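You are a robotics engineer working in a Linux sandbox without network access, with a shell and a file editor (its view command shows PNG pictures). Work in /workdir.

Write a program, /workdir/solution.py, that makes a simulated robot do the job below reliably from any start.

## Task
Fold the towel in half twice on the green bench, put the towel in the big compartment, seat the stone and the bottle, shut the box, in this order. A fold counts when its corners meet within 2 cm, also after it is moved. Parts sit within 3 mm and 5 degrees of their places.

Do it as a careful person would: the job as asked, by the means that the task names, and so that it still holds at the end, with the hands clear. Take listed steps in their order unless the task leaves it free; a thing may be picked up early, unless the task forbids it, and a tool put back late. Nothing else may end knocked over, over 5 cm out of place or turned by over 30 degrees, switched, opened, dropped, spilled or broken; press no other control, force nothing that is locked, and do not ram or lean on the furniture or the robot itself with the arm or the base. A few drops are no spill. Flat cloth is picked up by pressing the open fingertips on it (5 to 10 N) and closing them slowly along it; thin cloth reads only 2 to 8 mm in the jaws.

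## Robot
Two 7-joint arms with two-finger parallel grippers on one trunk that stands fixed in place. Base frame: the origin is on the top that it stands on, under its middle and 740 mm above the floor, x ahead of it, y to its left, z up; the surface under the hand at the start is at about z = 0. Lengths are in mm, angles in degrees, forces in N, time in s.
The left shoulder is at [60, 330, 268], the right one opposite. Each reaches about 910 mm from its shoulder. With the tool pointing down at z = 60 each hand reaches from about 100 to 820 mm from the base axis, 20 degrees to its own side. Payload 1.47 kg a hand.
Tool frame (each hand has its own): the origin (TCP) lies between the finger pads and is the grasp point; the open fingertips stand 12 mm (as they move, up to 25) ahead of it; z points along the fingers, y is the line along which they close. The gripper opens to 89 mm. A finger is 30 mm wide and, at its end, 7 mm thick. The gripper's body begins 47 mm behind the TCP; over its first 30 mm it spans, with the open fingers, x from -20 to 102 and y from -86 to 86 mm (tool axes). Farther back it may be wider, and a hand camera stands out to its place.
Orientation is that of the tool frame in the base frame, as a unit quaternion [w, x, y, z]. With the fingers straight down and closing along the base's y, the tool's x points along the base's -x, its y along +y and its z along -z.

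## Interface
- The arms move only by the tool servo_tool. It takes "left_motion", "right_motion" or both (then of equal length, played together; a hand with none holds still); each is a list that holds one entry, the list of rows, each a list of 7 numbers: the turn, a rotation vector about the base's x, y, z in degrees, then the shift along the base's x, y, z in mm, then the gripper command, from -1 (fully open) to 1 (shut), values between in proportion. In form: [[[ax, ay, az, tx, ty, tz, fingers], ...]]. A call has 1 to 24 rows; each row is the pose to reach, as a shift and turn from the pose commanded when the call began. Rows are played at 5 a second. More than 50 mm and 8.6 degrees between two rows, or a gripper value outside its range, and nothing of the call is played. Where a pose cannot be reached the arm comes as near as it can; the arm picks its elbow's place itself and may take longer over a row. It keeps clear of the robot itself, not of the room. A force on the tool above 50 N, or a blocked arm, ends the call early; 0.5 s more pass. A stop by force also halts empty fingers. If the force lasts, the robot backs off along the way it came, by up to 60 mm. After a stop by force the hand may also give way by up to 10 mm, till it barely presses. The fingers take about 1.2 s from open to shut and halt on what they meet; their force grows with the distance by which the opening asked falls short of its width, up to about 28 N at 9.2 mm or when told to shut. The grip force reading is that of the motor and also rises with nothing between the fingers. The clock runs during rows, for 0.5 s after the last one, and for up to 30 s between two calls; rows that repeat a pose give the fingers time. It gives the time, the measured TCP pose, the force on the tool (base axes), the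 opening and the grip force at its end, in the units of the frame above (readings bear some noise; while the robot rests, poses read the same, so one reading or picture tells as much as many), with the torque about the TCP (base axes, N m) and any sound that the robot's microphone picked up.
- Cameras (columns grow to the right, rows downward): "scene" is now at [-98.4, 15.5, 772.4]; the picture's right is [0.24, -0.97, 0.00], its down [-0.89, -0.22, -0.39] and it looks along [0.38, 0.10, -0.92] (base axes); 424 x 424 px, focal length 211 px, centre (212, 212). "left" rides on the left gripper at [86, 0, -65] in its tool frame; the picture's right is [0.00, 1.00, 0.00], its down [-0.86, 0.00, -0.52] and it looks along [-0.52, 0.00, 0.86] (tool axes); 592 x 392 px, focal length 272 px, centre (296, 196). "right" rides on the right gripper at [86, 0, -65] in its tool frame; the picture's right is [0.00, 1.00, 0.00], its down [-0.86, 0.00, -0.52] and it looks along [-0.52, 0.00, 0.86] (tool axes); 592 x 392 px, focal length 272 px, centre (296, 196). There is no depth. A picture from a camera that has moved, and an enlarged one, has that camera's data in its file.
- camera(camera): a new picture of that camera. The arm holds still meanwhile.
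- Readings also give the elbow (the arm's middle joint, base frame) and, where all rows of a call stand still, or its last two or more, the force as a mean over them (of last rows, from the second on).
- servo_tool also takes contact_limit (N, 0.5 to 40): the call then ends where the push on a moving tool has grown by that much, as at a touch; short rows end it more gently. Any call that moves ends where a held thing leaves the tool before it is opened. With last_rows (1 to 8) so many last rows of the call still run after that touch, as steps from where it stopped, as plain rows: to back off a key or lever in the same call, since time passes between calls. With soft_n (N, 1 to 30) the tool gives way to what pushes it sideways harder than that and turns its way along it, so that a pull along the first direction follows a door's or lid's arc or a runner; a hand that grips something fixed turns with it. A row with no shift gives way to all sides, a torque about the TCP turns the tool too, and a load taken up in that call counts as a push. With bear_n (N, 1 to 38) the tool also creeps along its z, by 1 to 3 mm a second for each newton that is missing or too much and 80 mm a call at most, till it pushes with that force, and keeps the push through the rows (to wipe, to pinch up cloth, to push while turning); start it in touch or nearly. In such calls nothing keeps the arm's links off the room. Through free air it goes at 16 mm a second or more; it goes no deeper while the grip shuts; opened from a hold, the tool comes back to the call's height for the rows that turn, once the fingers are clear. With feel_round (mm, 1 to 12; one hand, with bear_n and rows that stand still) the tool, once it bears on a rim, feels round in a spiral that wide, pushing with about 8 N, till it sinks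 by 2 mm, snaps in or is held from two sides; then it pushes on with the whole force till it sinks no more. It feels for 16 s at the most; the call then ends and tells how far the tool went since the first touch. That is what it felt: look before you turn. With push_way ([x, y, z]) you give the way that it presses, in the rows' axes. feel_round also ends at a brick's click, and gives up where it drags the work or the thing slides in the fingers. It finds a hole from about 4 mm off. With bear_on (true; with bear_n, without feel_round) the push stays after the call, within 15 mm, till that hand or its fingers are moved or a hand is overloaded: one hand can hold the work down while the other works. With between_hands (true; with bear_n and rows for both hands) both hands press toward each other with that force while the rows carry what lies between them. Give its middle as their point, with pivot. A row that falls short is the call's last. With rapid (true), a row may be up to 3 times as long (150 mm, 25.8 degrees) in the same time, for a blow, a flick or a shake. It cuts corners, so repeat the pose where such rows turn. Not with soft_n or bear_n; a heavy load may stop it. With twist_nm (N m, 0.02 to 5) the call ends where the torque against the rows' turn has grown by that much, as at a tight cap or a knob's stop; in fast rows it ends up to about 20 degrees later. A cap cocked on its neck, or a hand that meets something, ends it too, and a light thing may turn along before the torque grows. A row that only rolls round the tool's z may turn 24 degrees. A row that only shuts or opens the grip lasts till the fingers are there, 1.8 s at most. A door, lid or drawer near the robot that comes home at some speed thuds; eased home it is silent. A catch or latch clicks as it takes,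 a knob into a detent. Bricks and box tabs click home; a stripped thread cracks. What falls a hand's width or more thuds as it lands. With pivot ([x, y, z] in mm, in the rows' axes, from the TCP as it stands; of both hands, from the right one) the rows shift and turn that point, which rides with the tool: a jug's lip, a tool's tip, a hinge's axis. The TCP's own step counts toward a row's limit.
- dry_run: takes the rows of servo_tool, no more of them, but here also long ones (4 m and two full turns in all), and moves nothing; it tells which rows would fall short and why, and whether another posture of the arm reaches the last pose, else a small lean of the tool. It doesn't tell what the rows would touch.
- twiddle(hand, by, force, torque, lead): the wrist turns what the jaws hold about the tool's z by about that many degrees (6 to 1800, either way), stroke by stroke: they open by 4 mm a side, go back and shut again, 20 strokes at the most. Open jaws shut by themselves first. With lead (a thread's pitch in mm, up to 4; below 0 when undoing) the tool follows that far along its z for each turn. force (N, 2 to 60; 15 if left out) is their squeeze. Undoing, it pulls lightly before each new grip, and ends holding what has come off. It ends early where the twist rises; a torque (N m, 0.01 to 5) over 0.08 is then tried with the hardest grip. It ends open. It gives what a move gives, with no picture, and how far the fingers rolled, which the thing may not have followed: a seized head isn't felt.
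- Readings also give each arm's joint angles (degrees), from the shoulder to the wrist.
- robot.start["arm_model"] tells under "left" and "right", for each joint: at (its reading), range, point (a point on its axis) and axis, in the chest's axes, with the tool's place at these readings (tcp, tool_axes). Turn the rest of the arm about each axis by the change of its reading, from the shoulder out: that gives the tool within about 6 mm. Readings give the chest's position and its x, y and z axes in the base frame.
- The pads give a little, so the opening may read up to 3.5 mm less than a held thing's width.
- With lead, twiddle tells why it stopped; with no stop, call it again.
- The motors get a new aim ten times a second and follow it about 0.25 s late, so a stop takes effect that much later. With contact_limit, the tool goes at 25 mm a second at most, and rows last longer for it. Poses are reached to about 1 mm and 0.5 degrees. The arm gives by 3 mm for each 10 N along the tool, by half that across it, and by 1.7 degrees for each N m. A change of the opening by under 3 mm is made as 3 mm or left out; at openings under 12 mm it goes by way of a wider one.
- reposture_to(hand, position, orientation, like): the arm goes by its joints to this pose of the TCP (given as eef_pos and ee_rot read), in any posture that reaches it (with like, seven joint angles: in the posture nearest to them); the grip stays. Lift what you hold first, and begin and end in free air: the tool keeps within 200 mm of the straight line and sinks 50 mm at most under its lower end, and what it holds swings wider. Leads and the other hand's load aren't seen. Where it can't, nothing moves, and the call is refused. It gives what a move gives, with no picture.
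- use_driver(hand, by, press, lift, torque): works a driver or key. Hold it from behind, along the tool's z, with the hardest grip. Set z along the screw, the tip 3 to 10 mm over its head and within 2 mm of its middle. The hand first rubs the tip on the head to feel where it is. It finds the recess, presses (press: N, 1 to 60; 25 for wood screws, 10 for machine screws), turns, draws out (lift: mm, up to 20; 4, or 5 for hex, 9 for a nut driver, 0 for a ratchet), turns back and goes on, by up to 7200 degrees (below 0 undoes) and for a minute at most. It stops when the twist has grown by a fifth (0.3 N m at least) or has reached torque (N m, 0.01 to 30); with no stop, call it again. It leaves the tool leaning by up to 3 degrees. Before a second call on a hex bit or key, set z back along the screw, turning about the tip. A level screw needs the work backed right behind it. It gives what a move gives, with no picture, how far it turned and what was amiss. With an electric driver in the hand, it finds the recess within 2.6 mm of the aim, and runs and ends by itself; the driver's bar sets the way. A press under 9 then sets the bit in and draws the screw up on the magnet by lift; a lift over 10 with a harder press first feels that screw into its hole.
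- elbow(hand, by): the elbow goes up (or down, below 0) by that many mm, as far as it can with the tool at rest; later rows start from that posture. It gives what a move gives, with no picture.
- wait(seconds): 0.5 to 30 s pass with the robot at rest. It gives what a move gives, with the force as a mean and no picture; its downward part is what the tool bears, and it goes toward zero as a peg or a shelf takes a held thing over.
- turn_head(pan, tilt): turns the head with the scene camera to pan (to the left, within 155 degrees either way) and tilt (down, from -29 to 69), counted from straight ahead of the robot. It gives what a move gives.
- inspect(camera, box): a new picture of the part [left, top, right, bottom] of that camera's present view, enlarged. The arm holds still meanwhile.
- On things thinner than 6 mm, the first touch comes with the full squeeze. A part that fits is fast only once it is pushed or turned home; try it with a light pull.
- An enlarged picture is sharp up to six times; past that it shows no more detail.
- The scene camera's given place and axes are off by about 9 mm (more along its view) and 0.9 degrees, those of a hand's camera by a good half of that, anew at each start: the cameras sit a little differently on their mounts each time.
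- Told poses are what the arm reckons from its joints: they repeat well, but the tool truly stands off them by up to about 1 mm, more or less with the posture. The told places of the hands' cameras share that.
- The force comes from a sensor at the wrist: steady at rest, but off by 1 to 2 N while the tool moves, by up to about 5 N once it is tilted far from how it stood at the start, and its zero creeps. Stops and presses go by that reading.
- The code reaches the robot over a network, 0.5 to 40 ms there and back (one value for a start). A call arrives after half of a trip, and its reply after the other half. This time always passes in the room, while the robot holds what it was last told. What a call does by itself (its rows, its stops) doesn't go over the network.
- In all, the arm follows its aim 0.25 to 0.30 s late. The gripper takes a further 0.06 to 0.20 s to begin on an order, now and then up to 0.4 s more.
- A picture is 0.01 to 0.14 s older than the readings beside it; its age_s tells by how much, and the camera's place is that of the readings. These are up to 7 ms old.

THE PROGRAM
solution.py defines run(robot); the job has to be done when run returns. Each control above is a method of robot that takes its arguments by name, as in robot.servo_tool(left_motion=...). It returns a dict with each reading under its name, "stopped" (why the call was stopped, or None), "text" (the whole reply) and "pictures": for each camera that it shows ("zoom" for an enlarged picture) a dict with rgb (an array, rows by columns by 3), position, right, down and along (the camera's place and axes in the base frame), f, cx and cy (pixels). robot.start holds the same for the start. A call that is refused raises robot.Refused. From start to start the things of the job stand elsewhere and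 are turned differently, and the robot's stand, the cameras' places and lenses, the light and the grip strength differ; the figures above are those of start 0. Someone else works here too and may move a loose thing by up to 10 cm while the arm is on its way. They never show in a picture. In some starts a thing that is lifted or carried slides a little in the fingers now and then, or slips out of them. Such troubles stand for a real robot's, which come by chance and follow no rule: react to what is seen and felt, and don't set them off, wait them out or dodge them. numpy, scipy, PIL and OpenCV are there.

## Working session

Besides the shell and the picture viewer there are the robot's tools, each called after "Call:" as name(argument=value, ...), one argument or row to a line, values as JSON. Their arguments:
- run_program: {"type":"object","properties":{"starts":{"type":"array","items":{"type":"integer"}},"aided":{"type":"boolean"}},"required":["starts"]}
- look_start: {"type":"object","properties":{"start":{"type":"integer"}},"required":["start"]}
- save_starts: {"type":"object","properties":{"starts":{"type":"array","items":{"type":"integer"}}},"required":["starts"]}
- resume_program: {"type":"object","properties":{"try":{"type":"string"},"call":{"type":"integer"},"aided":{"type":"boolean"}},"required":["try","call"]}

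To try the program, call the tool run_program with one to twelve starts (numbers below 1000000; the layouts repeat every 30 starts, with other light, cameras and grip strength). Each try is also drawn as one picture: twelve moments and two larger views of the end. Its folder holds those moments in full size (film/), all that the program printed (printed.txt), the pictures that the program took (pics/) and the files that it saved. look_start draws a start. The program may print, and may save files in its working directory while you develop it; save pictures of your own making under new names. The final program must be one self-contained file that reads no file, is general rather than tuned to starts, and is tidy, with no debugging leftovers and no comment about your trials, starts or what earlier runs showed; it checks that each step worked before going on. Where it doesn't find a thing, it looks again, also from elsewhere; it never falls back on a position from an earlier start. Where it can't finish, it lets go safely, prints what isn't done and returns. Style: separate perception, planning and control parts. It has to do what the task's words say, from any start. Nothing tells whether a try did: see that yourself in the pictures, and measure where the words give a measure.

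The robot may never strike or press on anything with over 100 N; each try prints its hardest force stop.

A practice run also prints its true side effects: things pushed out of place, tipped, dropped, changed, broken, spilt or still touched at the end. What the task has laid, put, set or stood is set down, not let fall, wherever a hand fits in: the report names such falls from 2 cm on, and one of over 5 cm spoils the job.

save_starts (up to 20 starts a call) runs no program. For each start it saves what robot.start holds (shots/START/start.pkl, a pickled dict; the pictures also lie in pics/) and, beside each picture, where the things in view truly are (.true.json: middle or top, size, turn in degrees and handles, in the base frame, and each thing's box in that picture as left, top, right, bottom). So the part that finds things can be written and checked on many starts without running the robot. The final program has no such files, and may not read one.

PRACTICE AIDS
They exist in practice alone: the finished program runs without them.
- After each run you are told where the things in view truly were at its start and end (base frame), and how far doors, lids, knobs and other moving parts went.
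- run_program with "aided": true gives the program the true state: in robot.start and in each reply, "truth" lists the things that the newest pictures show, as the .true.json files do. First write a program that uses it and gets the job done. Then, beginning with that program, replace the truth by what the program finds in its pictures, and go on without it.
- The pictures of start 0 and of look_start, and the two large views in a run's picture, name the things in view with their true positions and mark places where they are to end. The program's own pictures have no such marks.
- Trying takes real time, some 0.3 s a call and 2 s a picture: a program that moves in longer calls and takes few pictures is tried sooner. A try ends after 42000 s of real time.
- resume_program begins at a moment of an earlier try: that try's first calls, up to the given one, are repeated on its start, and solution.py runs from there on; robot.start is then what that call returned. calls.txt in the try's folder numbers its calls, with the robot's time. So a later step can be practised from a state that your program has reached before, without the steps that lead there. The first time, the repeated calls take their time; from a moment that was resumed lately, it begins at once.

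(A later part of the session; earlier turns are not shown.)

Call:
run_program(
  starts=[0,1,2,5,7,8,10,12,15,33,34,36],
  aided=true,
)

```text
start 0: the program ran to its end; ended at 293 s after 171 calls; force stops 0; side effects: shop towel is still touched; picture: runs/175_start0/film.png
truly, at the start (base frame, mm): towel middle [200.0, 112.0, 16.0], its own corners [[180.0, 106.0, 1.0], [164.0, 37.0, 12.0], [151.0, 84.0, 24.0], [236.0, 231.0, 1.0]], 26% lying open; green bench top [274.0, 112.0, 0.0], turned -90.0 degrees; big compartment top [255.0, -162.0, 6.0], turned -37.0 degrees; cleaning kit box middle [273.0, -138.0, 31.0], turned -37.0 degrees; oilstone middle [38.0, 120.0, 13.0], turned 157.0 degrees; dropper bottle middle [71.0, 542.0, 23.0], turned 163.0 degrees; kit box lid middle [284.0, 424.0, 20.0], turned -29.0 degrees
truly, at the end (base frame, mm): towel middle [356.0, 219.0, 211.0], its own corners [[338.0, 380.0, 84.0], [357.0, 83.0, 50.0], [386.0, 58.0, 352.0], [321.0, 332.0, 356.0]], 13% lying open; green bench top [274.0, 112.0, 0.0], turned -90.0 degrees; big compartment top [255.0, -162.0, 6.0], turned -37.0 degrees; cleaning kit box middle [273.0, -138.0, 31.0], turned -37.0 degrees; oilstone middle [502.0, 572.0, 13.0], turned -23.0 degrees; kit box lid middle [301.0, 593.0, 20.0], turned -89.0 degrees
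!a posture was refused: it |V0 [[111,154],[9,-114]]|V1 [[47,186],[5,-113]]|V3 [[48,187],[5,-113]]|V2 [[108,173],[46,-120]]|422|11|min

start 1: the program ran to its end; ended at 259 s after 150 calls; force stops 0; side effects: shop towel is still touched; picture: runs/175_start1/film.png
truly, at the start (base frame, mm): towel middle [238.0, -217.0, 16.0], its own corners [[220.0, -220.0, 1.0], [170.0, -253.0, 15.0], [188.0, -258.0, 22.0], [314.0, -128.0, 1.0]], 28% lying open; green bench top [283.0, -219.0, 0.0], turned -91.0 degrees; cleaning kit box middle [173.0, -586.0, 31.0], turned -38.0 degrees; oilstone middle [55.0, -127.0, 13.0], turned 38.0 degrees; kit box lid middle [391.0, 21.0, 20.0], turned 170.0 degrees
truly, at the end (base frame, mm): towel middle [333.0, 54.0, 208.0], its own corners [[348.0, 214.0, 75.0], [280.0, -78.0, 54.0], [325.0, -105.0, 356.0], [334.0, 176.0, 361.0]], 13% lying open; green bench top [283.0, -219.0, 0.0], turned -91.0 degrees; big compartment top [154.0, -611.0, 6.0], turned -38.0 degrees; cleaning kit box middle [173.0, -586.0, 31.0], turned -38.0 degrees; oilstone middle [55.0, -127.0, 13.0], turned 38.0 degrees; dropper bottle middle [93.0, -24.0, 23.0], turned -137.0 degrees; kit box lid middle [478.0, -595.0, 20.0], turned 5.0 degrees
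V0 [[36,179],[4,-119]]|V1 [[45,183],[6,-114]]|V3 [[41,188],[-4,-109]]|V2 [[87,177],[51,-123]]|425|11|min

start 2: the program ran to its end; ended at 341 s after 198 calls; force stops 0; side effects: shop towel is still touched; picture: runs/175_start2/film.png
truly, at the start (base frame, mm): towel middle [263.0, -210.0, 16.0], its own corners [[285.0, -199.0, 1.0], [306.0, -176.0, 23.0], [284.0, -136.0, 14.0], [218.0, -295.0, 1.0]], 28% lying open; green bench top [126.0, -187.0, 0.0], turned 89.0 degrees; big compartment top [328.0, 191.0, 6.0], turned 164.0 degrees; cleaning kit box middle [320.0, 162.0, 31.0], turned 164.0 degrees; oilstone middle [425.0, -170.0, 13.0], turned -143.0 degrees; dropper bottle middle [346.0, -352.0, 23.0], turned -98.0 degrees; kit box lid middle [41.0, -532.0, 20.0], turned 89.0 degrees
truly, at the end (base frame, mm): towel middle [317.0, -279.0, 209.0], its own corners [[290.0, -441.0, 85.0], [349.0, -147.0, 47.0], [331.0, -116.0, 350.0], [330.0, -396.0, 357.0]], 12% lying open; green bench top [126.0, -187.0, 0.0], turned 89.0 degrees; big compartment top [328.0, 191.0, 6.0], turned 164.0 degrees; cleaning kit box middle [320.0, 162.0, 31.0], turned 164.0 degrees; oilstone middle [294.0, -646.0, 13.0], turned 82.0 degrees; dropper bottle middle [365.0, -543.0, 23.0], turned 37.0 degrees; kit box lid middle [41.0, -532.0, 20.0], turned 89.0 degrees
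shift|V0 [[117,159],[9,-103]]|V1 [[49,190],[6,-109]]|V3 [[50,192],[6,-108]]|V2 [[115,180],[48,-114]]|421|13|min

start 5: the program ran to its end; ended at 328 s after 182 calls; force stops 0; side effects: shop towel is still touched; picture: runs/175_start5/film.png
truly, at the start (base frame, mm): towel middle [252.0, 42.0, 18.0], its own corners [[270.0, 50.0, 1.0], [282.0, 113.0, 26.0], [289.0, 98.0, 42.0], [212.0, -70.0, 1.0]], 26% lying open; green bench top [150.0, 38.0, 0.0], turned 96.0 degrees; big compartment top [295.0, 355.0, 6.0], turned -2.0 degrees; cleaning kit box middle [296.0, 386.0, 31.0], turned -2.0 degrees; oilstone middle [411.0, -6.0, 13.0], turned 30.0 degrees; dropper bottle middle [412.0, -352.0, 23.0], turned 126.0 degrees; kit box lid middle [335.0, -181.0, 20.0], turned 96.0 degrees
truly, at the end (base frame, mm): towel middle [276.0, 5.0, 202.0], its own corners [[146.0, 64.0, 67.0], [419.0, -24.0, 49.0], [431.0, -3.0, 354.0], [153.0, 1.0, 331.0]], 9% lying open; green bench top [150.0, 38.0, 0.0], turned 96.0 degrees; big compartment top [295.0, 355.0, 6.0], turned -2.0 degrees; cleaning kit box middle [296.0, 386.0, 31.0], turned -2.0 degrees; oilstone middle [-82.0, 539.0, 13.0], turned -14.0 degrees; dropper bottle middle [412.0, -352.0, 23.0], turned 126.0 degrees; kit box lid middle [282.0, -384.0, 20.0], turned 7.0 degrees
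V0 [[66,160],[4,-108]]|V1 [[52,62],[1,-115]]|V3 [[48,191],[-2,-109]]|V2 [[93,161],[49,-132]]|410|13|min

start 7: the program ran to its end; ended at 286 s after 154 calls; force stops 0; side effects: shop towel is still touched; picture: runs/175_start7/film.png
truly, at the start (base frame, mm): towel middle [245.0, 151.0, 14.0], its own corners [[224.0, 144.0, 1.0], [199.0, 108.0, 24.0], [198.0, 90.0, 19.0], [312.0, 257.0, 1.0]], 29% lying open; green bench top [304.0, 104.0, 0.0], turned -94.0 degrees; big compartment top [284.0, -271.0, 6.0], turned -39.0 degrees; cleaning kit box middle [303.0, -247.0, 31.0], turned -39.0 degrees; oilstone middle [70.0, 151.0, 13.0], turned 37.0 degrees; kit box lid middle [407.0, 464.0, 20.0], turned -141.0 degrees
truly, at the end (base frame, mm): towel middle [420.0, 9.0, 257.0], its own corners [[414.0, 45.0, 200.0], [468.0, 38.0, 60.0], [426.0, -70.0, 191.0], [421.0, -2.0, 484.0]], 13% lying open; green bench top [304.0, 104.0, 0.0], turned -94.0 degrees; big compartment top [284.0, -271.0, 6.0], turned -39.0 degrees; cleaning kit box middle [303.0, -247.0, 31.0], turned -39.0 degrees; oilstone middle [70.0, 151.0, 13.0], turned 37.0 degrees; kit box lid middle [493.0, 512.0, 20.0], turned -112.0 degrees; red plug middle [64.0, -849.0, 7.0], turned -4.0 degrees
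!lid is not in fingers|!stopped in row 3 (left han|!hem of T was lost|!hem of T was lost|!hem of T was lost|428|10|min

start 8: the program ran to its end; ended at 343 s after 201 calls; force stops 0; side effects: shop towel is still touched; picture: runs/175_start8/film.png
truly, at the start (base frame, mm): towel middle [220.0, -145.0, 15.0], its own corners [[241.0, -145.0, 1.0], [281.0, -96.0, 4.0], [270.0, -136.0, 23.0], [138.0, -231.0, 1.0]], 28% lying open; green bench top [175.0, -183.0, 0.0], turned 95.0 degrees; big compartment top [188.0, 89.0, 6.0], turned 7.0 degrees; cleaning kit box middle [184.0, 120.0, 31.0], turned 7.0 degrees; oilstone middle [387.0, -29.0, 13.0], turned -171.0 degrees; dropper bottle middle [503.0, -595.0, 23.0], turned -45.0 degrees; kit box lid middle [301.0, -436.0, 20.0], turned 86.0 degrees
truly, at the end (base frame, mm): towel middle [356.0, -210.0, 213.0], its own corners [[370.0, -365.0, 77.0], [373.0, -69.0, 59.0], [316.0, -52.0, 358.0], [390.0, -333.0, 357.0]], 13% lying open; green bench top [175.0, -183.0, 0.0], turned 95.0 degrees; big compartment top [188.0, 89.0, 6.0], turned 7.0 degrees; cleaning kit box middle [184.0, 120.0, 31.0], turned 7.0 degrees; oilstone middle [63.0, -622.0, 13.0], turned -126.0 degrees; dropper bottle middle [503.0, -595.0, 23.0], turned -45.0 degrees; kit box lid middle [311.0, -611.0, 20.0], turned 101.0 degrees
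!a posture was refused: it |shift|V0 [[51,177],[11,-122]]|V1 [[45,176],[6,-123]]|V3 [[49,176],[11,-123]]|V2 [[85,170],[54,-131]]|425|13|min

start 10: the program ran to its end; ended at 302 s after 183 calls; force stops 0; side effects: shop towel is still touched; picture: runs/175_start10/film.png
truly, at the start (base frame, mm): towel middle [313.0, -142.0, 18.0], its own corners [[331.0, -134.0, 1.0], [345.0, -89.0, 25.0], [344.0, -82.0, 29.0], [264.0, -241.0, 1.0]], 26% lying open; green bench top [162.0, -165.0, 0.0], turned 87.0 degrees; big compartment top [221.0, 153.0, 6.0], turned -110.0 degrees; cleaning kit box middle [250.0, 142.0, 31.0], turned -110.0 degrees; oilstone middle [295.0, -299.0, 13.0], turned -113.0 degrees; dropper bottle middle [298.0, -406.0, 23.0], turned -178.0 degrees; kit box lid middle [95.0, -567.0, 20.0], turned -38.0 degrees
truly, at the end (base frame, mm): towel middle [351.0, -285.0, 215.0], its own corners [[279.0, -393.0, 88.0], [407.0, -154.0, 62.0], [355.0, -132.0, 359.0], [351.0, -424.0, 356.0]], 13% lying open; green bench top [162.0, -165.0, 0.0], turned 87.0 degrees; big compartment top [221.0, 153.0, 6.0], turned -110.0 degrees; cleaning kit box middle [250.0, 142.0, 31.0], turned -110.0 degrees; oilstone middle [359.0, -561.0, 13.0], turned -113.0 degrees; dropper bottle middle [287.0, -662.0, 23.0], turned -177.0 degrees; kit box lid middle [95.0, -567.0, 20.0], turned -38.0 degrees
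V0 [[89,49],[10,-117]]|V1 [[76,59],[15,-116]]|V3 [[102,70],[12,-112]]|V2 [[119,65],[34,-123]]|403|12|min

start 12: the program ran to its end; ended at 377 s after 226 calls; force stops 0; side effects: shop towel is still touched; picture: runs/175_start12/film.png
truly, at the start (base frame, mm): towel middle [312.0, -173.0, 17.0], its own corners [[333.0, -167.0, 1.0], [371.0, -119.0, 12.0], [370.0, -162.0, 26.0], [246.0, -274.0, 1.0]], 27% lying open; green bench top [161.0, -174.0, 0.0], turned 87.0 degrees; big compartment top [312.0, 158.0, 6.0], turned -18.0 degrees; cleaning kit box middle [322.0, 188.0, 31.0], turned -18.0 degrees; oilstone middle [182.0, -347.0, 13.0], turned 22.0 degrees; dropper bottle middle [434.0, -297.0, 23.0], turned -116.0 degrees; kit box lid middle [151.0, -562.0, 20.0], turned -164.0 degrees
truly, at the end (base frame, mm): towel middle [348.0, -177.0, 212.0], its own corners [[273.0, -264.0, 87.0], [396.0, -49.0, 55.0], [354.0, -18.0, 353.0], [351.0, -313.0, 356.0]], 13% lying open; green bench top [161.0, -174.0, 0.0], turned 87.0 degrees; big compartment top [312.0, 158.0, 6.0], turned -18.0 degrees; cleaning kit box middle [322.0, 188.0, 31.0], turned -18.0 degrees; oilstone middle [-73.0, -575.0, 13.0], turned -23.0 degrees; dropper bottle middle [348.0, -494.0, 23.0], turned -36.0 degrees; kit box lid middle [151.0, -562.0, 20.0], turned -164.0 degrees
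shift|!bottle is not in fingers|V0 [[97,58],[2,-115]]|V1 [[66,57],[5,-116]]|V3 [[61,61],[5,-115]]|V2 [[154,81],[55,-121]]|402|13|min

start 15: the program ran to its end; ended at 334 s after 200 calls; force stops 0; side effects: shop towel is still touched; picture: runs/175_start15/film.png
truly, at the start (base frame, mm): towel middle [230.0, -130.0, 16.0], its own corners [[249.0, -126.0, 1.0], [281.0, -99.0, 27.0], [282.0, -97.0, 27.0], [157.0, -223.0, 1.0]], 26% lying open; green bench top [156.0, -174.0, 0.0], turned 96.0 degrees; big compartment top [244.0, 143.0, 6.0], turned 128.0 degrees; cleaning kit box middle [220.0, 124.0, 31.0], turned 128.0 degrees; oilstone middle [446.0, -339.0, 13.0], turned -32.0 degrees; dropper bottle middle [192.0, -363.0, 23.0], turned 122.0 degrees; kit box lid middle [327.0, -545.0, 20.0], turned 85.0 degrees
truly, at the end (base frame, mm): towel middle [334.0, -211.0, 210.0], its own corners [[354.0, -371.0, 78.0], [347.0, -71.0, 51.0], [295.0, -51.0, 352.0], [368.0, -336.0, 356.0]], 15% lying open; green bench top [156.0, -174.0, 0.0], turned 96.0 degrees; big compartment top [244.0, 143.0, 6.0], turned 128.0 degrees; cleaning kit box middle [220.0, 124.0, 31.0], turned 128.0 degrees; oilstone middle [61.0, -608.0, 13.0], turned 14.0 degrees; dropper bottle middle [-51.0, -551.0, 23.0], turned 77.0 degrees; kit box lid middle [327.0, -545.0, 20.0], turned 85.0 degrees
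shift|V0 [[43,177],[6,-123]]|V1 [[45,180],[4,-119]]|V3 [[46,179],[8,-121]]|V2 [[84,177],[42,-123]]|425|13|min

start 33: the program ran to its end; ended at 417 s after 254 calls; force stops 0; side effects: shop towel is still touched; picture: runs/175_start33/film.png
truly, at the start (base frame, mm): towel middle [317.0, -187.0, 16.0], its own corners [[339.0, -185.0, 1.0], [356.0, -121.0, 7.0], [337.0, -122.0, 7.0], [261.0, -284.0, 1.0]], 29% lying open; green bench top [196.0, -212.0, 0.0], turned 95.0 degrees; big compartment top [252.0, 51.0, 6.0], turned -15.0 degrees; cleaning kit box middle [260.0, 81.0, 31.0], turned -15.0 degrees; oilstone middle [355.0, -324.0, 13.0], turned -89.0 degrees; dropper bottle middle [453.0, -502.0, 23.0], turned -139.0 degrees; kit box lid middle [170.0, -620.0, 20.0], turned -135.0 degrees
truly, at the end (base frame, mm): towel middle [390.0, -285.0, 213.0], its own corners [[314.0, -383.0, 86.0], [441.0, -155.0, 59.0], [394.0, -130.0, 358.0], [392.0, -422.0, 356.0]], 12% lying open; green bench top [196.0, -212.0, 0.0], turned 95.0 degrees; big compartment top [252.0, 51.0, 6.0], turned -15.0 degrees; cleaning kit box middle [260.0, 81.0, 31.0], turned -15.0 degrees; oilstone middle [440.0, -658.0, 13.0], turned -85.0 degrees; dropper bottle middle [-7.0, -729.0, 23.0], turned 133.0 degrees; kit box lid middle [170.0, -620.0, 20.0], turned -135.0 degrees
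!stopped in row 3 (right ha|shift|!bottle was not found|V0 [[119,76],[10,-120]]|V1 [[72,46],[7,-119]]|V3 [[66,60],[8,-114]]|V2 [[161,90],[72,-136]]|402|13|min

start 34: the program ran to its end; ended at 396 s after 213 calls; force stops 0; side effects: shop towel is still touched; picture: runs/175_start34/film.png
truly, at the start (base frame, mm): towel middle [258.0, -100.0, 17.0], its own corners [[274.0, -101.0, 1.0], [311.0, -44.0, 6.0], [302.0, -35.0, 6.0], [199.0, -192.0, 1.0]], 26% lying open; green bench top [172.0, -148.0, 0.0], turned 93.0 degrees; big compartment top [274.0, 177.0, 6.0], turned -132.0 degrees; cleaning kit box middle [297.0, 156.0, 31.0], turned -132.0 degrees; oilstone middle [435.0, -209.0, 13.0], turned 27.0 degrees; dropper bottle middle [230.0, -328.0, 23.0], turned -27.0 degrees; kit box lid middle [255.0, -597.0, 20.0], turned 80.0 degrees
truly, at the end (base frame, mm): towel middle [384.0, -148.0, 266.0], its own corners [[377.0, -120.0, 213.0], [412.0, -194.0, 66.0], [325.0, -122.0, 192.0], [385.0, -131.0, 493.0]], 16% lying open; green bench top [172.0, -148.0, 0.0], turned 93.0 degrees; big compartment top [274.0, 177.0, 6.0], turned -132.0 degrees; cleaning kit box middle [297.0, 156.0, 31.0], turned -132.0 degrees; oilstone middle [-16.0, -574.0, 13.0], turned 27.0 degrees; kit box lid middle [255.0, -597.0, 20.0], turned 80.0 degrees
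!second corner of T was not|!second corner of T was not|!second corner of T was not|432|14|min

start 36: the program ran to its end; ended at 284 s after 174 calls; force stops 0; side effects: shop towel is still touched; picture: runs/175_start36/film.png
truly, at the start (base frame, mm): towel middle [362.0, -228.0, 15.0], its own corners [[379.0, -208.0, 1.0], [401.0, -161.0, 12.0], [402.0, -211.0, 26.0], [313.0, -344.0, 1.0]], 28% lying open; green bench top [199.0, -209.0, 0.0], turned 96.0 degrees; big compartment top [193.0, 124.0, 6.0], turned -162.0 degrees; cleaning kit box middle [203.0, 95.0, 31.0], turned -162.0 degrees; oilstone middle [477.0, -340.0, 13.0], turned -31.0 degrees; dropper bottle middle [473.0, -469.0, 23.0], turned -20.0 degrees; kit box lid middle [307.0, -517.0, 20.0], turned 172.0 degrees
truly, at the end (base frame, mm): towel middle [364.0, -211.0, 219.0], its own corners [[387.0, -363.0, 364.0], [420.0, -343.0, 66.0], [395.0, -50.0, 93.0], [378.0, -87.0, 360.0]], 19% lying open; green bench top [199.0, -209.0, 0.0], turned 96.0 degrees; big compartment top [193.0, 124.0, 6.0], turned -162.0 degrees; cleaning kit box middle [203.0, 95.0, 31.0], turned -162.0 degrees; oilstone middle [-1.0, -648.0, 13.0], turned -76.0 degrees; dropper bottle middle [473.0, -469.0, 23.0], turned -20.0 degrees; kit box lid middle [253.0, -637.0, 20.0], turned 97.0 degrees
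V0 [[25,115],[68,-184]]|V1 [[21,120],[54,-180]]|V3 [[11,113],[53,-186]]|V2 [[69,126],[103,-175]]|414|12|min
```

```bash
cd /workdir && for s in 0 1 2 5 8 10 12 15 33 36; do echo "== $s"; grep -E "SPAN|GRIP|TOWEL hang" runs/175_start$s/log.txt | sed -e 's/TOWEL //; s/^\[[0-9]* [0-9]*s\]//' | cut -c1-150; done; python3 dev/fs.py two,V0,V1 175_start{0,1,2,8,10,12,33,36}
```

```text
== 0
 SPAN 252:0.0 254:0.3 256:0.5 258:0.6 260:1.1 262:1.3 264:2.2
 GRIP True 3 [ -6.3   0.3 -15.8]
 GRIP False 2 [-14.7   0.2 -18.7]
 hang top 396 [[101,146,123],[-16,-121,90],[0,-149,392],[6,132,396]] 289 412
== 1
 SPAN 252:-0.2 254:-0.1 256:-0.1 258:0.0 260:0.1 262:0.8 264:1.7 266:2.6
 GRIP True 3 [ -7.4  -0.1 -20. ]
 GRIP False 2 [-17.3  -0.9 -17. ]
 hang top 400 [[33,162,112],[-30,-126,92],[0,-151,396],[7,132,400]] 291 424
== 2
 SPAN 252:-0.0 254:0.1 256:0.4 258:0.7 260:1.2 262:1.9 264:2.7
 GRIP True 3 [ -4.   -0.7 -16.2]
 GRIP False 2 [-14.1   0.  -16.7]
 hang top 396 [[105,134,124],[-23,-118,87],[8,-149,389],[4,132,396]] 285 400
== 5
 SPAN 252:-0.1 254:-0.2 256:-0.2 258:-0.2 260:-0.1 262:0.4 264:1.2 266:1.9 268:3.4
 GRIP True 3 [ 3.4 -1.3  7.9]
 GRIP False 2 [-14.1  -0.  -17.2]
 hang top 393 [[83,133,105],[-13,-133,87],[-2,-145,393],[3,132,371]] 278 409
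== 8
 SPAN 252:0.1 254:0.4 256:0.6 258:0.9 260:-0.0 262:0.3 264:0.3 266:0.3 268:0.9 270:1.7 272:2.1
 GRIP True 3 [ -1.7   0.2 -15.9]
 GRIP False 2 [-21.4   0.2 -18.4]
 hang top 398 [[44,158,115],[-19,-129,93],[0,-157,398],[2,135,397]] 292 425
== 10
 SPAN 252:0.0 254:-0.2 256:0.0 258:-0.2 260:-0.0 262:-0.0 264:-0.0 266:0.0 268:0.0 270:0.1 272:0.2 274:0.8 276:1.7 278:2.8
 GRIP True 3 [ -5.6  -0.2 -15.3]
 GRIP False 2 [-14.6  -0.2 -25.3]
 hang top 395 [[100,106,125],[-15,-138,95],[19,-156,393],[5,138,395]] 288 408
== 12
 SPAN 252:0.0 254:-0.1 256:-0.1 258:0.1 260:-0.0 262:-0.1 264:-0.1 266:-0.1 268:-0.0 270:-0.0 272:0.5 274:1.4 276:2.6
 GRIP True 3 [ -4.9   0.  -15.3]
 GRIP False 2 [-18.3   0.2 -18.6]
 hang top 395 [[95,100,126],[-18,-132,91],[7,-158,392],[4,138,395]] 287 407
== 15
 SPAN 252:0.1 254:0.2 256:0.3 258:0.5 260:0.6 262:0.1 264:0.2 266:0.1 268:0.2 270:0.2 272:0.6 274:1.2 276:2.5
 GRIP True 3 [ -2.6   0.1 -15.8]
 GRIP False 2 [-17.3  -0.2 -17.4]
 hang top 395 [[47,161,114],[-14,-128,86],[0,-158,391],[2,138,395]] 295 425
== 33
 SPAN 252:-0.1 254:0.0 256:0.0 258:0.0 260:0.1 262:0.1 264:0.1 266:0.0 268:0.1 270:1.0 272:2.1
 GRIP True 3 [ -6.8   0.2 -14.7]
 GRIP False 2 [-23.6  -0.  -17.1]
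 hang top 395 [[94,87,123],[-30,-136,96],[12,-158,394],[8,136,395]] 289 406
== 36
 SPAN 252:0.2 254:0.2 256:0.2 258:0.1 260:0.3 262:0.3 264:0.5 266:1.2 268:2.0
 GRIP False 0 [-10.2   0.3 -27.1]
 GRIP True 3 [  1.3   0.2 -20.4]
 hang top 404 [[1,143,404],[-10,141,100],[32,-154,113],[6,-133,400]] 289 417
```

View /workdir/dev/m.png

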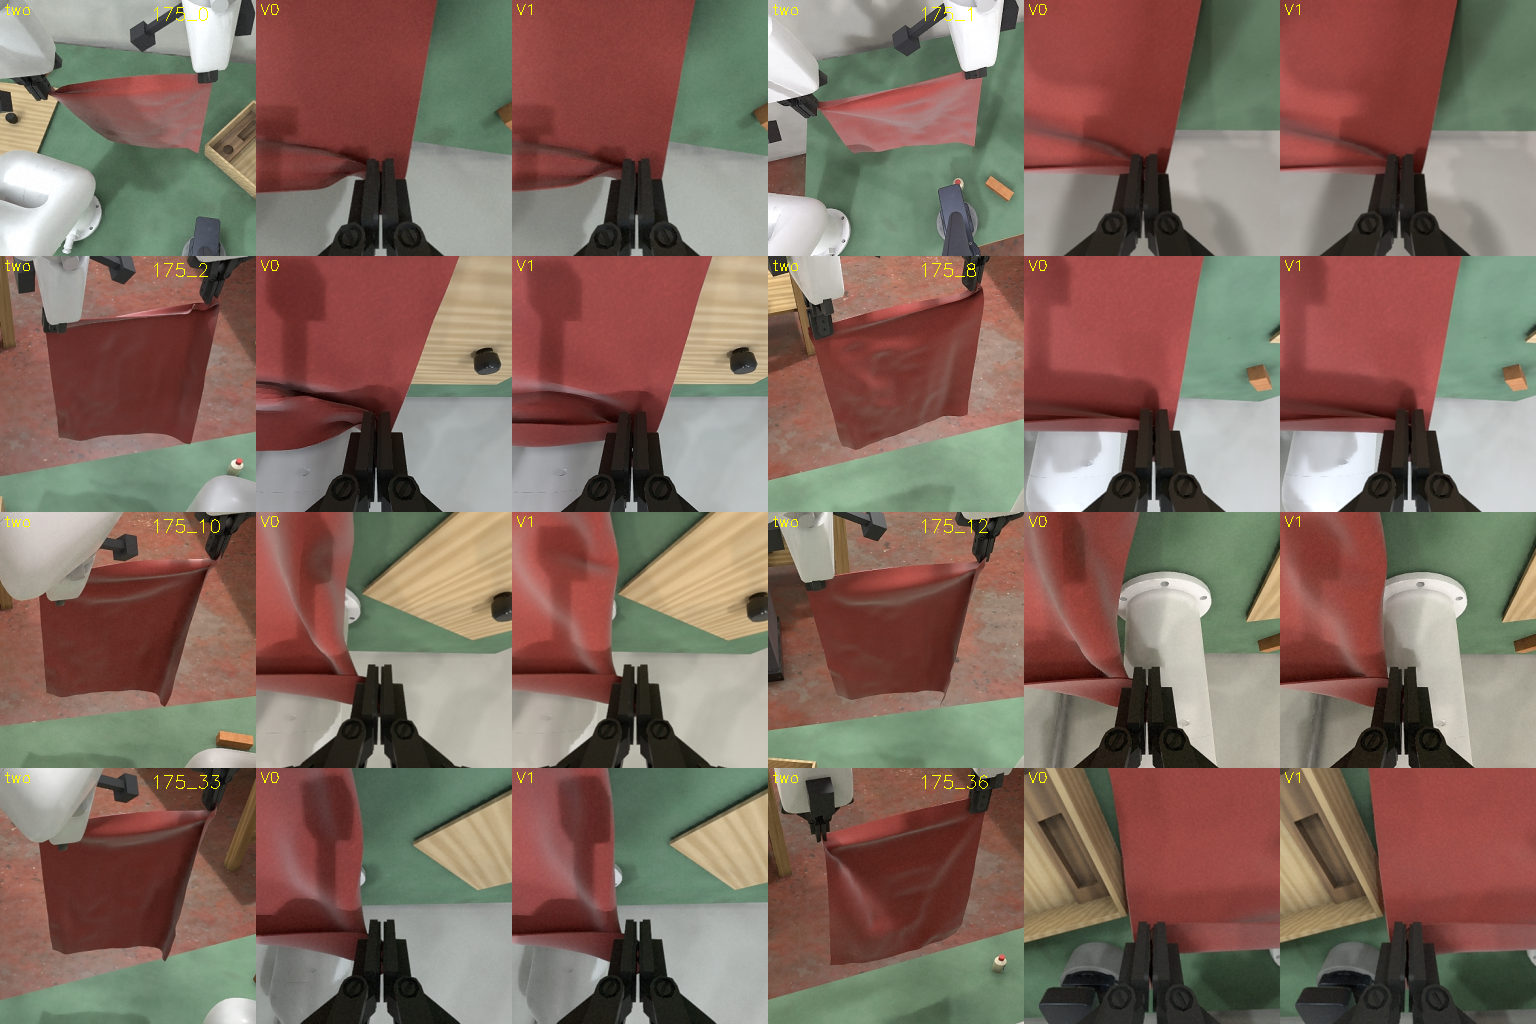

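```bash
cd /workdir && ls runs/175_start10/s*.pkl; grep -n "def tool_axes" -A8 src/*.py; python3 - <<'EOF'
import sys; sys.path.insert(0,'dev')
from ed import *
between('g_strokes.py','class Jaw:','@dataclass(frozen=True)\nclass Rub','''class Jaw:
    """A hand at the towel with its camera to the left (side 1) or right (-1), and its wrist leaning to the other side."""
    hand: str
    side: int
    lean: float = 0.0

    def pose(self, state, opening=3.0):
        axes = tool_axes(state[..., 2] - 90 * self.side, 0.0, self.side * state[..., 4]) @ turn(1, self.lean)
        return Pose(at_height(state[..., :2], state[..., 3]) - tip_length(opening) * axes[..., 2], axes)


''')
sub('g_strokes.py','(90 - jaw.twist) * jaw.side','90 * jaw.side')
sub('g_strokes.py','TWIST * (hand == self.holder)','HOLDER_LEAN * (hand == self.holder)')
sub('g_strokes.py','TWIST, BANK, FLAP_SLANT = 90.0,','HOLDER_LEAN, BANK, FLAP_SLANT = 55.0,')
EOF
cat > dev/e64.py <<'EOF'
def run(robot):
    place, d = restore(robot, CASE); m = Meeting(**d['meeting']); arms = place.arms
    place.overlook()
    for lh, lr, tw_, S in ((80, 0, 0, 262), (60, 0, 0, 262), (45, 0, 0, 262), (30, 0, 0, 262), (0, 0, 0, 262), (45, 15, 0, 262), (45, 0, -30, 262), (0, 0, -90, 262), (60, 0, 0, 266), (60, 15, 0, 266)):
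        st = np.array([[m.top[0], m.top[1] + S / 2 * k, 0, 400, 0] for k in (1, -1)])
        goals = {}
        for h, side, s in zip(HANDS, (-1, 1), st):
            p = Jaw(h, side, lh if h == m.holder else lr).pose(s)
            goals[h] = Pose(p.point, p.axes @ turn(2, -side * tw_ * (h == m.holder)))
        arms.move(goals, 20., settle=12, lenient=True)
        K = KK() - [m.top[0], m.top[1], 0]
        print(lh, lr, tw_, S, K.round().astype(int).tolist(), round((arms.force('right') - arms.force('left'))[1] / 2, 1))
        scene_at(m.top - [0, 0, 220], 200, f'{lh} {lr} {tw_} {S}')
NCOL = 5
EOF
echo "CASE='175_start10/$(ls runs/175_start10 | grep '^s[0-9]' | tail -1)'" >> dev/e64.py; tail -1 dev/e64.py; sh dev/b.sh dev/e64.py; python3 dev/build.py; cd dev; python3 -c "
from lib import *
print(Jaw('left',-1,50).pose(np.array([0,0,0,0,0.])).axes, tool_axes(90,50))"
```

```text
runs/175_start10/s063.pkl
runs/175_start10/s148.pkl
src/a_head.py:105:def tool_axes(yaw, pitch=0.0, roll=0.0):
src/a_head.py-106-    """Fingers down with the camera on the side opposite to `yaw`; a positive pitch leans the wrist that way too."""
src/a_head.py-107-    return turn(2, yaw) @ turn(0, roll) @ turn(1, pitch) @ FINGERS_DOWN
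src/a_head.py-108-
src/a_head.py-109-
src/a_head.py-110-def tip_length(opening):
src/a_head.py-111-    """How far the fingertips stand ahead of the tool's origin; the fingers swing on links of 55 mm."""
src/a_head.py-112-    return np.sqrt(55.0 ** 2 - (opening / 2 - 9.0) ** 2) - 30.0
src/a_head.py-113-
CASE='175_start10/s148.pkl'
[[-3.93593894e-17 -1.00000000e+00 -4.69066938e-17]
 [-6.42787610e-01  6.12323400e-17 -7.66044443e-01]
 [ 7.66044443e-01  0.00000000e+00 -6.42787610e-01]] [[-3.93593894e-17 -1.00000000e+00 -4.69066938e-17]
 [-6.42787610e-01  6.12323400e-17 -7.66044443e-01]
 [ 7.66044443e-01  0.00000000e+00 -6.42787610e-01]]
```

Call:
resume_program(
  try="175_start10",
  call=148,
  aided=true,
)

```text
start 10: the program ran to its end; ended at 281 s after 25 calls; force stops 0; side effects: shop towel is still touched; picture: runs/176_start10/film.png
truly, at the start (base frame, mm): towel middle [313.0, -142.0, 18.0], its own corners [[331.0, -134.0, 1.0], [345.0, -89.0, 25.0], [344.0, -82.0, 29.0], [264.0, -241.0, 1.0]], 26% lying open; green bench top [162.0, -165.0, 0.0], turned 87.0 degrees; big compartment top [221.0, 153.0, 6.0], turned -110.0 degrees; cleaning kit box middle [250.0, 142.0, 31.0], turned -110.0 degrees; oilstone middle [295.0, -299.0, 13.0], turned -113.0 degrees; dropper bottle middle [298.0, -406.0, 23.0], turned -178.0 degrees; kit box lid middle [95.0, -567.0, 20.0], turned -38.0 degrees
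truly, at the end (base frame, mm): towel middle [421.0, -55.0, 263.0], its own corners [[406.0, -188.0, 103.0], [436.0, 78.0, 120.0], [419.0, 93.0, 420.0], [420.0, -209.0, 403.0]], 9% lying open; green bench top [162.0, -165.0, 0.0], turned 87.0 degrees; big compartment top [221.0, 153.0, 6.0], turned -110.0 degrees; cleaning kit box middle [250.0, 142.0, 31.0], turned -110.0 degrees; oilstone middle [359.0, -561.0, 13.0], turned -113.0 degrees; dropper bottle middle [287.0, -662.0, 23.0], turned -177.0 degrees; kit box lid middle [95.0, -567.0, 20.0], turned -38.0 degrees
80 0 0 262 [[-25, -120, 93], [23, 170, 122], [-1, 145, 426], [1, -147, 397]] 0.9
60 0 0 262 [[-19, -132, 101], [17, 161, 121], [-1, 145, 426], [0, -148, 403]] 0.7
45 0 0 262 [[-15, -142, 111], [15, 152, 121], [-1, 145, 426], [0, -146, 408]] 0.5
30 0 0 262 [[-15, -149, 119], [13, 145, 121], [-1, 145, 426], [0, -143, 410]] 0.6
0 0 0 262 [[-10, -161, 133], [16, 133, 121], [-1, 145, 426], [0, -136, 416]] 1.7
45 15 0 262 [[-12, -140, 112], [17, 133, 120], [0, 151, 420], [0, -146, 407]] 0.9
45 0 -30 262 [[-29, -141, 112], [15, 151, 121], [-1, 145, 426], [-3, -146, 408]] 0.6
0 0 -90 262 [[-47, -154, 133], [10, 138, 121], [-1, 145, 426], [-6, -131, 416]] 0.2
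60 0 0 266 [[-20, -131, 102], [16, 162, 121], [0, 147, 425], [0, -149, 403]] 0.6
60 15 0 266 [[-14, -128, 103], [16, 138, 120], [-1, 153, 420], [0, -149, 403]] 1.0
```

```bash
cd /workdir; cat runs/176*/printed.txt; python3 dev/cs.py 176
```

```text
80 0 0 262 [[-25, -120, 93], [23, 170, 122], [-1, 145, 426], [1, -147, 397]] 0.9
60 0 0 262 [[-19, -132, 101], [17, 161, 121], [-1, 145, 426], [0, -148, 403]] 0.7
45 0 0 262 [[-15, -142, 111], [15, 152, 121], [-1, 145, 426], [0, -146, 408]] 0.5
30 0 0 262 [[-15, -149, 119], [13, 145, 121], [-1, 145, 426], [0, -143, 410]] 0.6
0 0 0 262 [[-10, -161, 133], [16, 133, 121], [-1, 145, 426], [0, -136, 416]] 1.7
45 15 0 262 [[-12, -140, 112], [17, 133, 120], [0, 151, 420], [0, -146, 407]] 0.9
45 0 -30 262 [[-29, -141, 112], [15, 151, 121], [-1, 145, 426], [-3, -146, 408]] 0.6
0 0 -90 262 [[-47, -154, 133], [10, 138, 121], [-1, 145, 426], [-6, -131, 416]] 0.2
60 0 0 266 [[-20, -131, 102], [16, 162, 121], [0, 147, 425], [0, -149, 403]] 0.6
60 15 0 266 [[-14, -128, 103], [16, 138, 120], [-1, 153, 420], [0, -149, 403]] 1.0
```

View /workdir/dev/m.png

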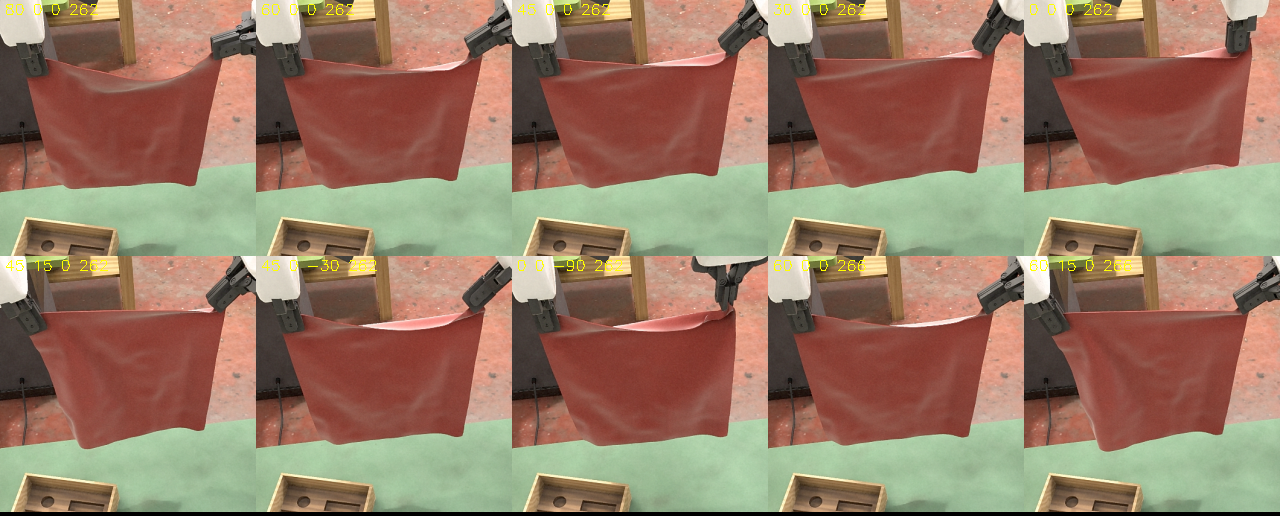

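```bash
cd /workdir && for s in 0 1 6 15; do echo "== $s"; sh dev/lg.sh 174_start$s "COURSE.*(flip|stow)|TOWEL (peeled|landed|released|wiped|seen flip)|bitten" | tail -n +2 | cut -c1-150; done; python3 dev/sv.py $(for s in 0 1 6 15; do ls runs/174_start$s | grep '^s[0-9]' | tail -2 | sed "s/s\([0-9]*\).pkl/174_start$s@\1/"; done) > /dev/null; grep -n "def gripper_points" -A14 src/*.py | cut -d- -f3-
```

```text
== 0
[213 334s] COURSE 'flip',(-75,),150,(308.0069719478723)) ('left',1,twist=0),) 7.47 [[485,345,-132]] [ 549.   304.1 -131.7]
[222 350s] bitten [(5.5,19.1)]
[224 353s] peeled 0.00 top 143 [[103,32,109],[287,74,1],[286,64,6],[138,56,136]] 50 217
[229 358s] landed -0 top 47 [[-66,-29,25],[-1,0,1],[-1,-9,4],[-29,-22,47]] 44 75
[234 364s] released top 26 [[2,-12,12],[-1,0,1],[-1,-9,3],[5,-13,3]] 9 17
[239 373s] wiped top 21 [[-3,-13,6],[-11,1,1],[-11,-8,3],[-4,-11,4]] 8 17
[255 390s] seen flip top 21 [[-3,-13,6],[-11,1,1],[-11,-8,3],[-4,-11,4]] 8 17
[255 390s] COURSE 'stow',(0,),150,300) ('right',-1,twist=0),) 4.92 [[348,98,-266]] [ 254.2 -163.4 -171.8]
[266 410s] bitten [(4.4,27.7)]
[268 412s] peeled 0.00 top 97 [[82,18,94],[81,-4,74],[82,3,84],[81,10,81]] 12 30
[274 425s] released top 32 [[-93,17,20],[-99,-7,7],[-107,2,21],[-106,8,20]] 16 28
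== 1
[183 280s] COURSE 'flip',(-75,),150,(310.10151831413566)) ('right',1,twist=0),) 7.56 [[306,-188,-65]] [ 367.5 -143.2  -64.6]
[193 296s] bitten [(6.8,18.8)]
[195 300s] peeled 0.00 top 129 [[115,62,110],[286,76,1],[284,72,4],[112,58,120]] 11 211
[200 304s] landed -0 top 34 [[-54,-8,19],[-2,-1,1],[-4,-4,5],[-54,-12,28]] 10 60
[205 311s] released top 23 [[2,-3,12],[-2,-1,1],[-4,-3,3],[13,-6,3]] 11 17
[210 320s] wiped top 22 [[-11,-3,9],[-15,0,1],[-18,-3,3],[-2,-4,4]] 9 16
[226 338s] seen flip top 22 [[-11,-3,9],[-15,0,1],[-18,-3,3],[-2,-4,4]] 9 16
[226 338s] COURSE 'stow',(0,),150,300) ('right',1,twist=0),) 4.92 [[488,-418,-200]] [ 154.  -611.9 -173. ]
[237 358s] bitten [(3.6,22.2)]
[239 360s] peeled 0.27 top 98 [[88,-2,87],[8,-12,11],[88,-8,78],[87,5,85]] 11 110
[244 373s] released top 64 [[-92,-6,19],[-15,-69,16],[-77,-7,8],[-84,2,14]] 13 99
== 6
[201 303s] COURSE 'flip',(-75,),150,(307.5469583378928)) ('right',1,twist=0),) 9.85 [[373,-41,-82]] [445.  -16.4 -81.9]
[210 319s] bitten [(6,21.6)]
[212 322s] peeled 0.00 top 127 [[285,76,1],[287,55,1],[120,44,110],[110,64,126]] 27 217
[217 327s] landed 0 top 43 [[-4,0,1],[-1,-22,1],[-49,-26,25],[-48,-8,43]] 26 64
[222 334s] released top 28 [[-4,0,1],[-1,-22,1],[-5,-22,16],[3,1,3]] 15 28
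[227 342s] wiped top 28 [[-11,-4,1],[-8,-25,1],[-10,-25,13],[-5,-1,3]] 12 26
[241 355s] seen flip top 28 [[-11,-4,1],[-8,-25,1],[-10,-25,13],[-5,-1,3]] 12 26
[241 355s] COURSE 'stow',(0,),150,300) ('right',1,twist=0),) 5.2 [[479,-305,-217]] [ 192.8  124.5 -117.1]
[252 372s] bitten [(4,8.1)]
[254 374s] peeled 0.08 top 95 [[86,-1,76],[2,13,2],[88,1,95],[86,0,83]] 12 127
[260 388s] released top 51 [[-86,-16,26],[-26,-71,7],[-81,7,25],[-95,-4,16]] 20 97
== 15
[221 345s] COURSE 'flip',(75,),150,(313.7799976151603)) ('right',-1,twist=0),) 7.19 [[371,-380,96]] [ 447.3 -386.    96.5]
[230 359s] bitten [(5.3,3)]
[232 362s] peeled 0.00 top 141 [[124,-64,113],[284,-74,1],[293,-68,3],[148,-82,110]] 30 202
[237 367s] landed -1 top 40 [[-46,10,28],[-8,2,1],[2,7,2],[-2,49,6]] 42 63
[242 373s] released top 34 [[-33,8,34],[-8,2,1],[1,7,2],[-1,49,4]] 42 60
[247 382s] wiped top 23 [[-8,7,4],[-9,1,1],[1,8,2],[-5,51,4]] 8 50
[261 393s] seen flip top 23 [[-8,7,4],[-9,1,1],[1,8,2],[-5,51,4]] 8 50
[261 393s] COURSE 'stow',(0,),150,300) ('left',1,twist=0),) 4.92 [[404,-100,231]] [244.1 143.4  82.9]
[275 419s] bitten [(3.5,27.1)]
[277 421s] peeled 0.00 top 94 [[84,-1,82],[84,5,73],[84,-6,79],[83,-36,73]] 11 41
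[283 438s] released top 35 [[-79,4,28],[-73,9,12],[-79,3,27],[-32,-41,23]] 17 66
src/e_arm.py:27:def gripper_points(opening):
    """Points on the skin of the fingers, their linkage, the gripper's body and its camera, in tool axes."""
    tip, half = tip_length(opening), opening / 2
    side = [(14, half + 6, tip), (15, half + 12.5, tip - 10), (15, half + 12.5, tip - 28), (15, half + 15, tip - 45),
            (12, half + 30, tip - 54), (12, 50 + 0.4 * opening, -38), (26, 50, -47), (26, 0, -47)]
    points = [(x * sx, y * sy, z) for x, y, z in side for sx in (-1, 0, 1) for sy in (-1, 1)]
    points += [(x, y, -49) for x in (70, 102) for y in (-16, 16)]
    return np.stack([np.stack(np.broadcast_arrays(*point, tip)[:3], -1) for point in points], -2)


def arm_chain(hand, joints):
    """Origins and axes of the seven joints, and the tool's pose, for any array of postures."""
    joints = np.asarray(joints, float)
    origin, frame = np.broadcast_to(SHOULDER[hand], joints.shape[:-1] + (3,)), np.eye(3)
    origins, frames = [], []
```

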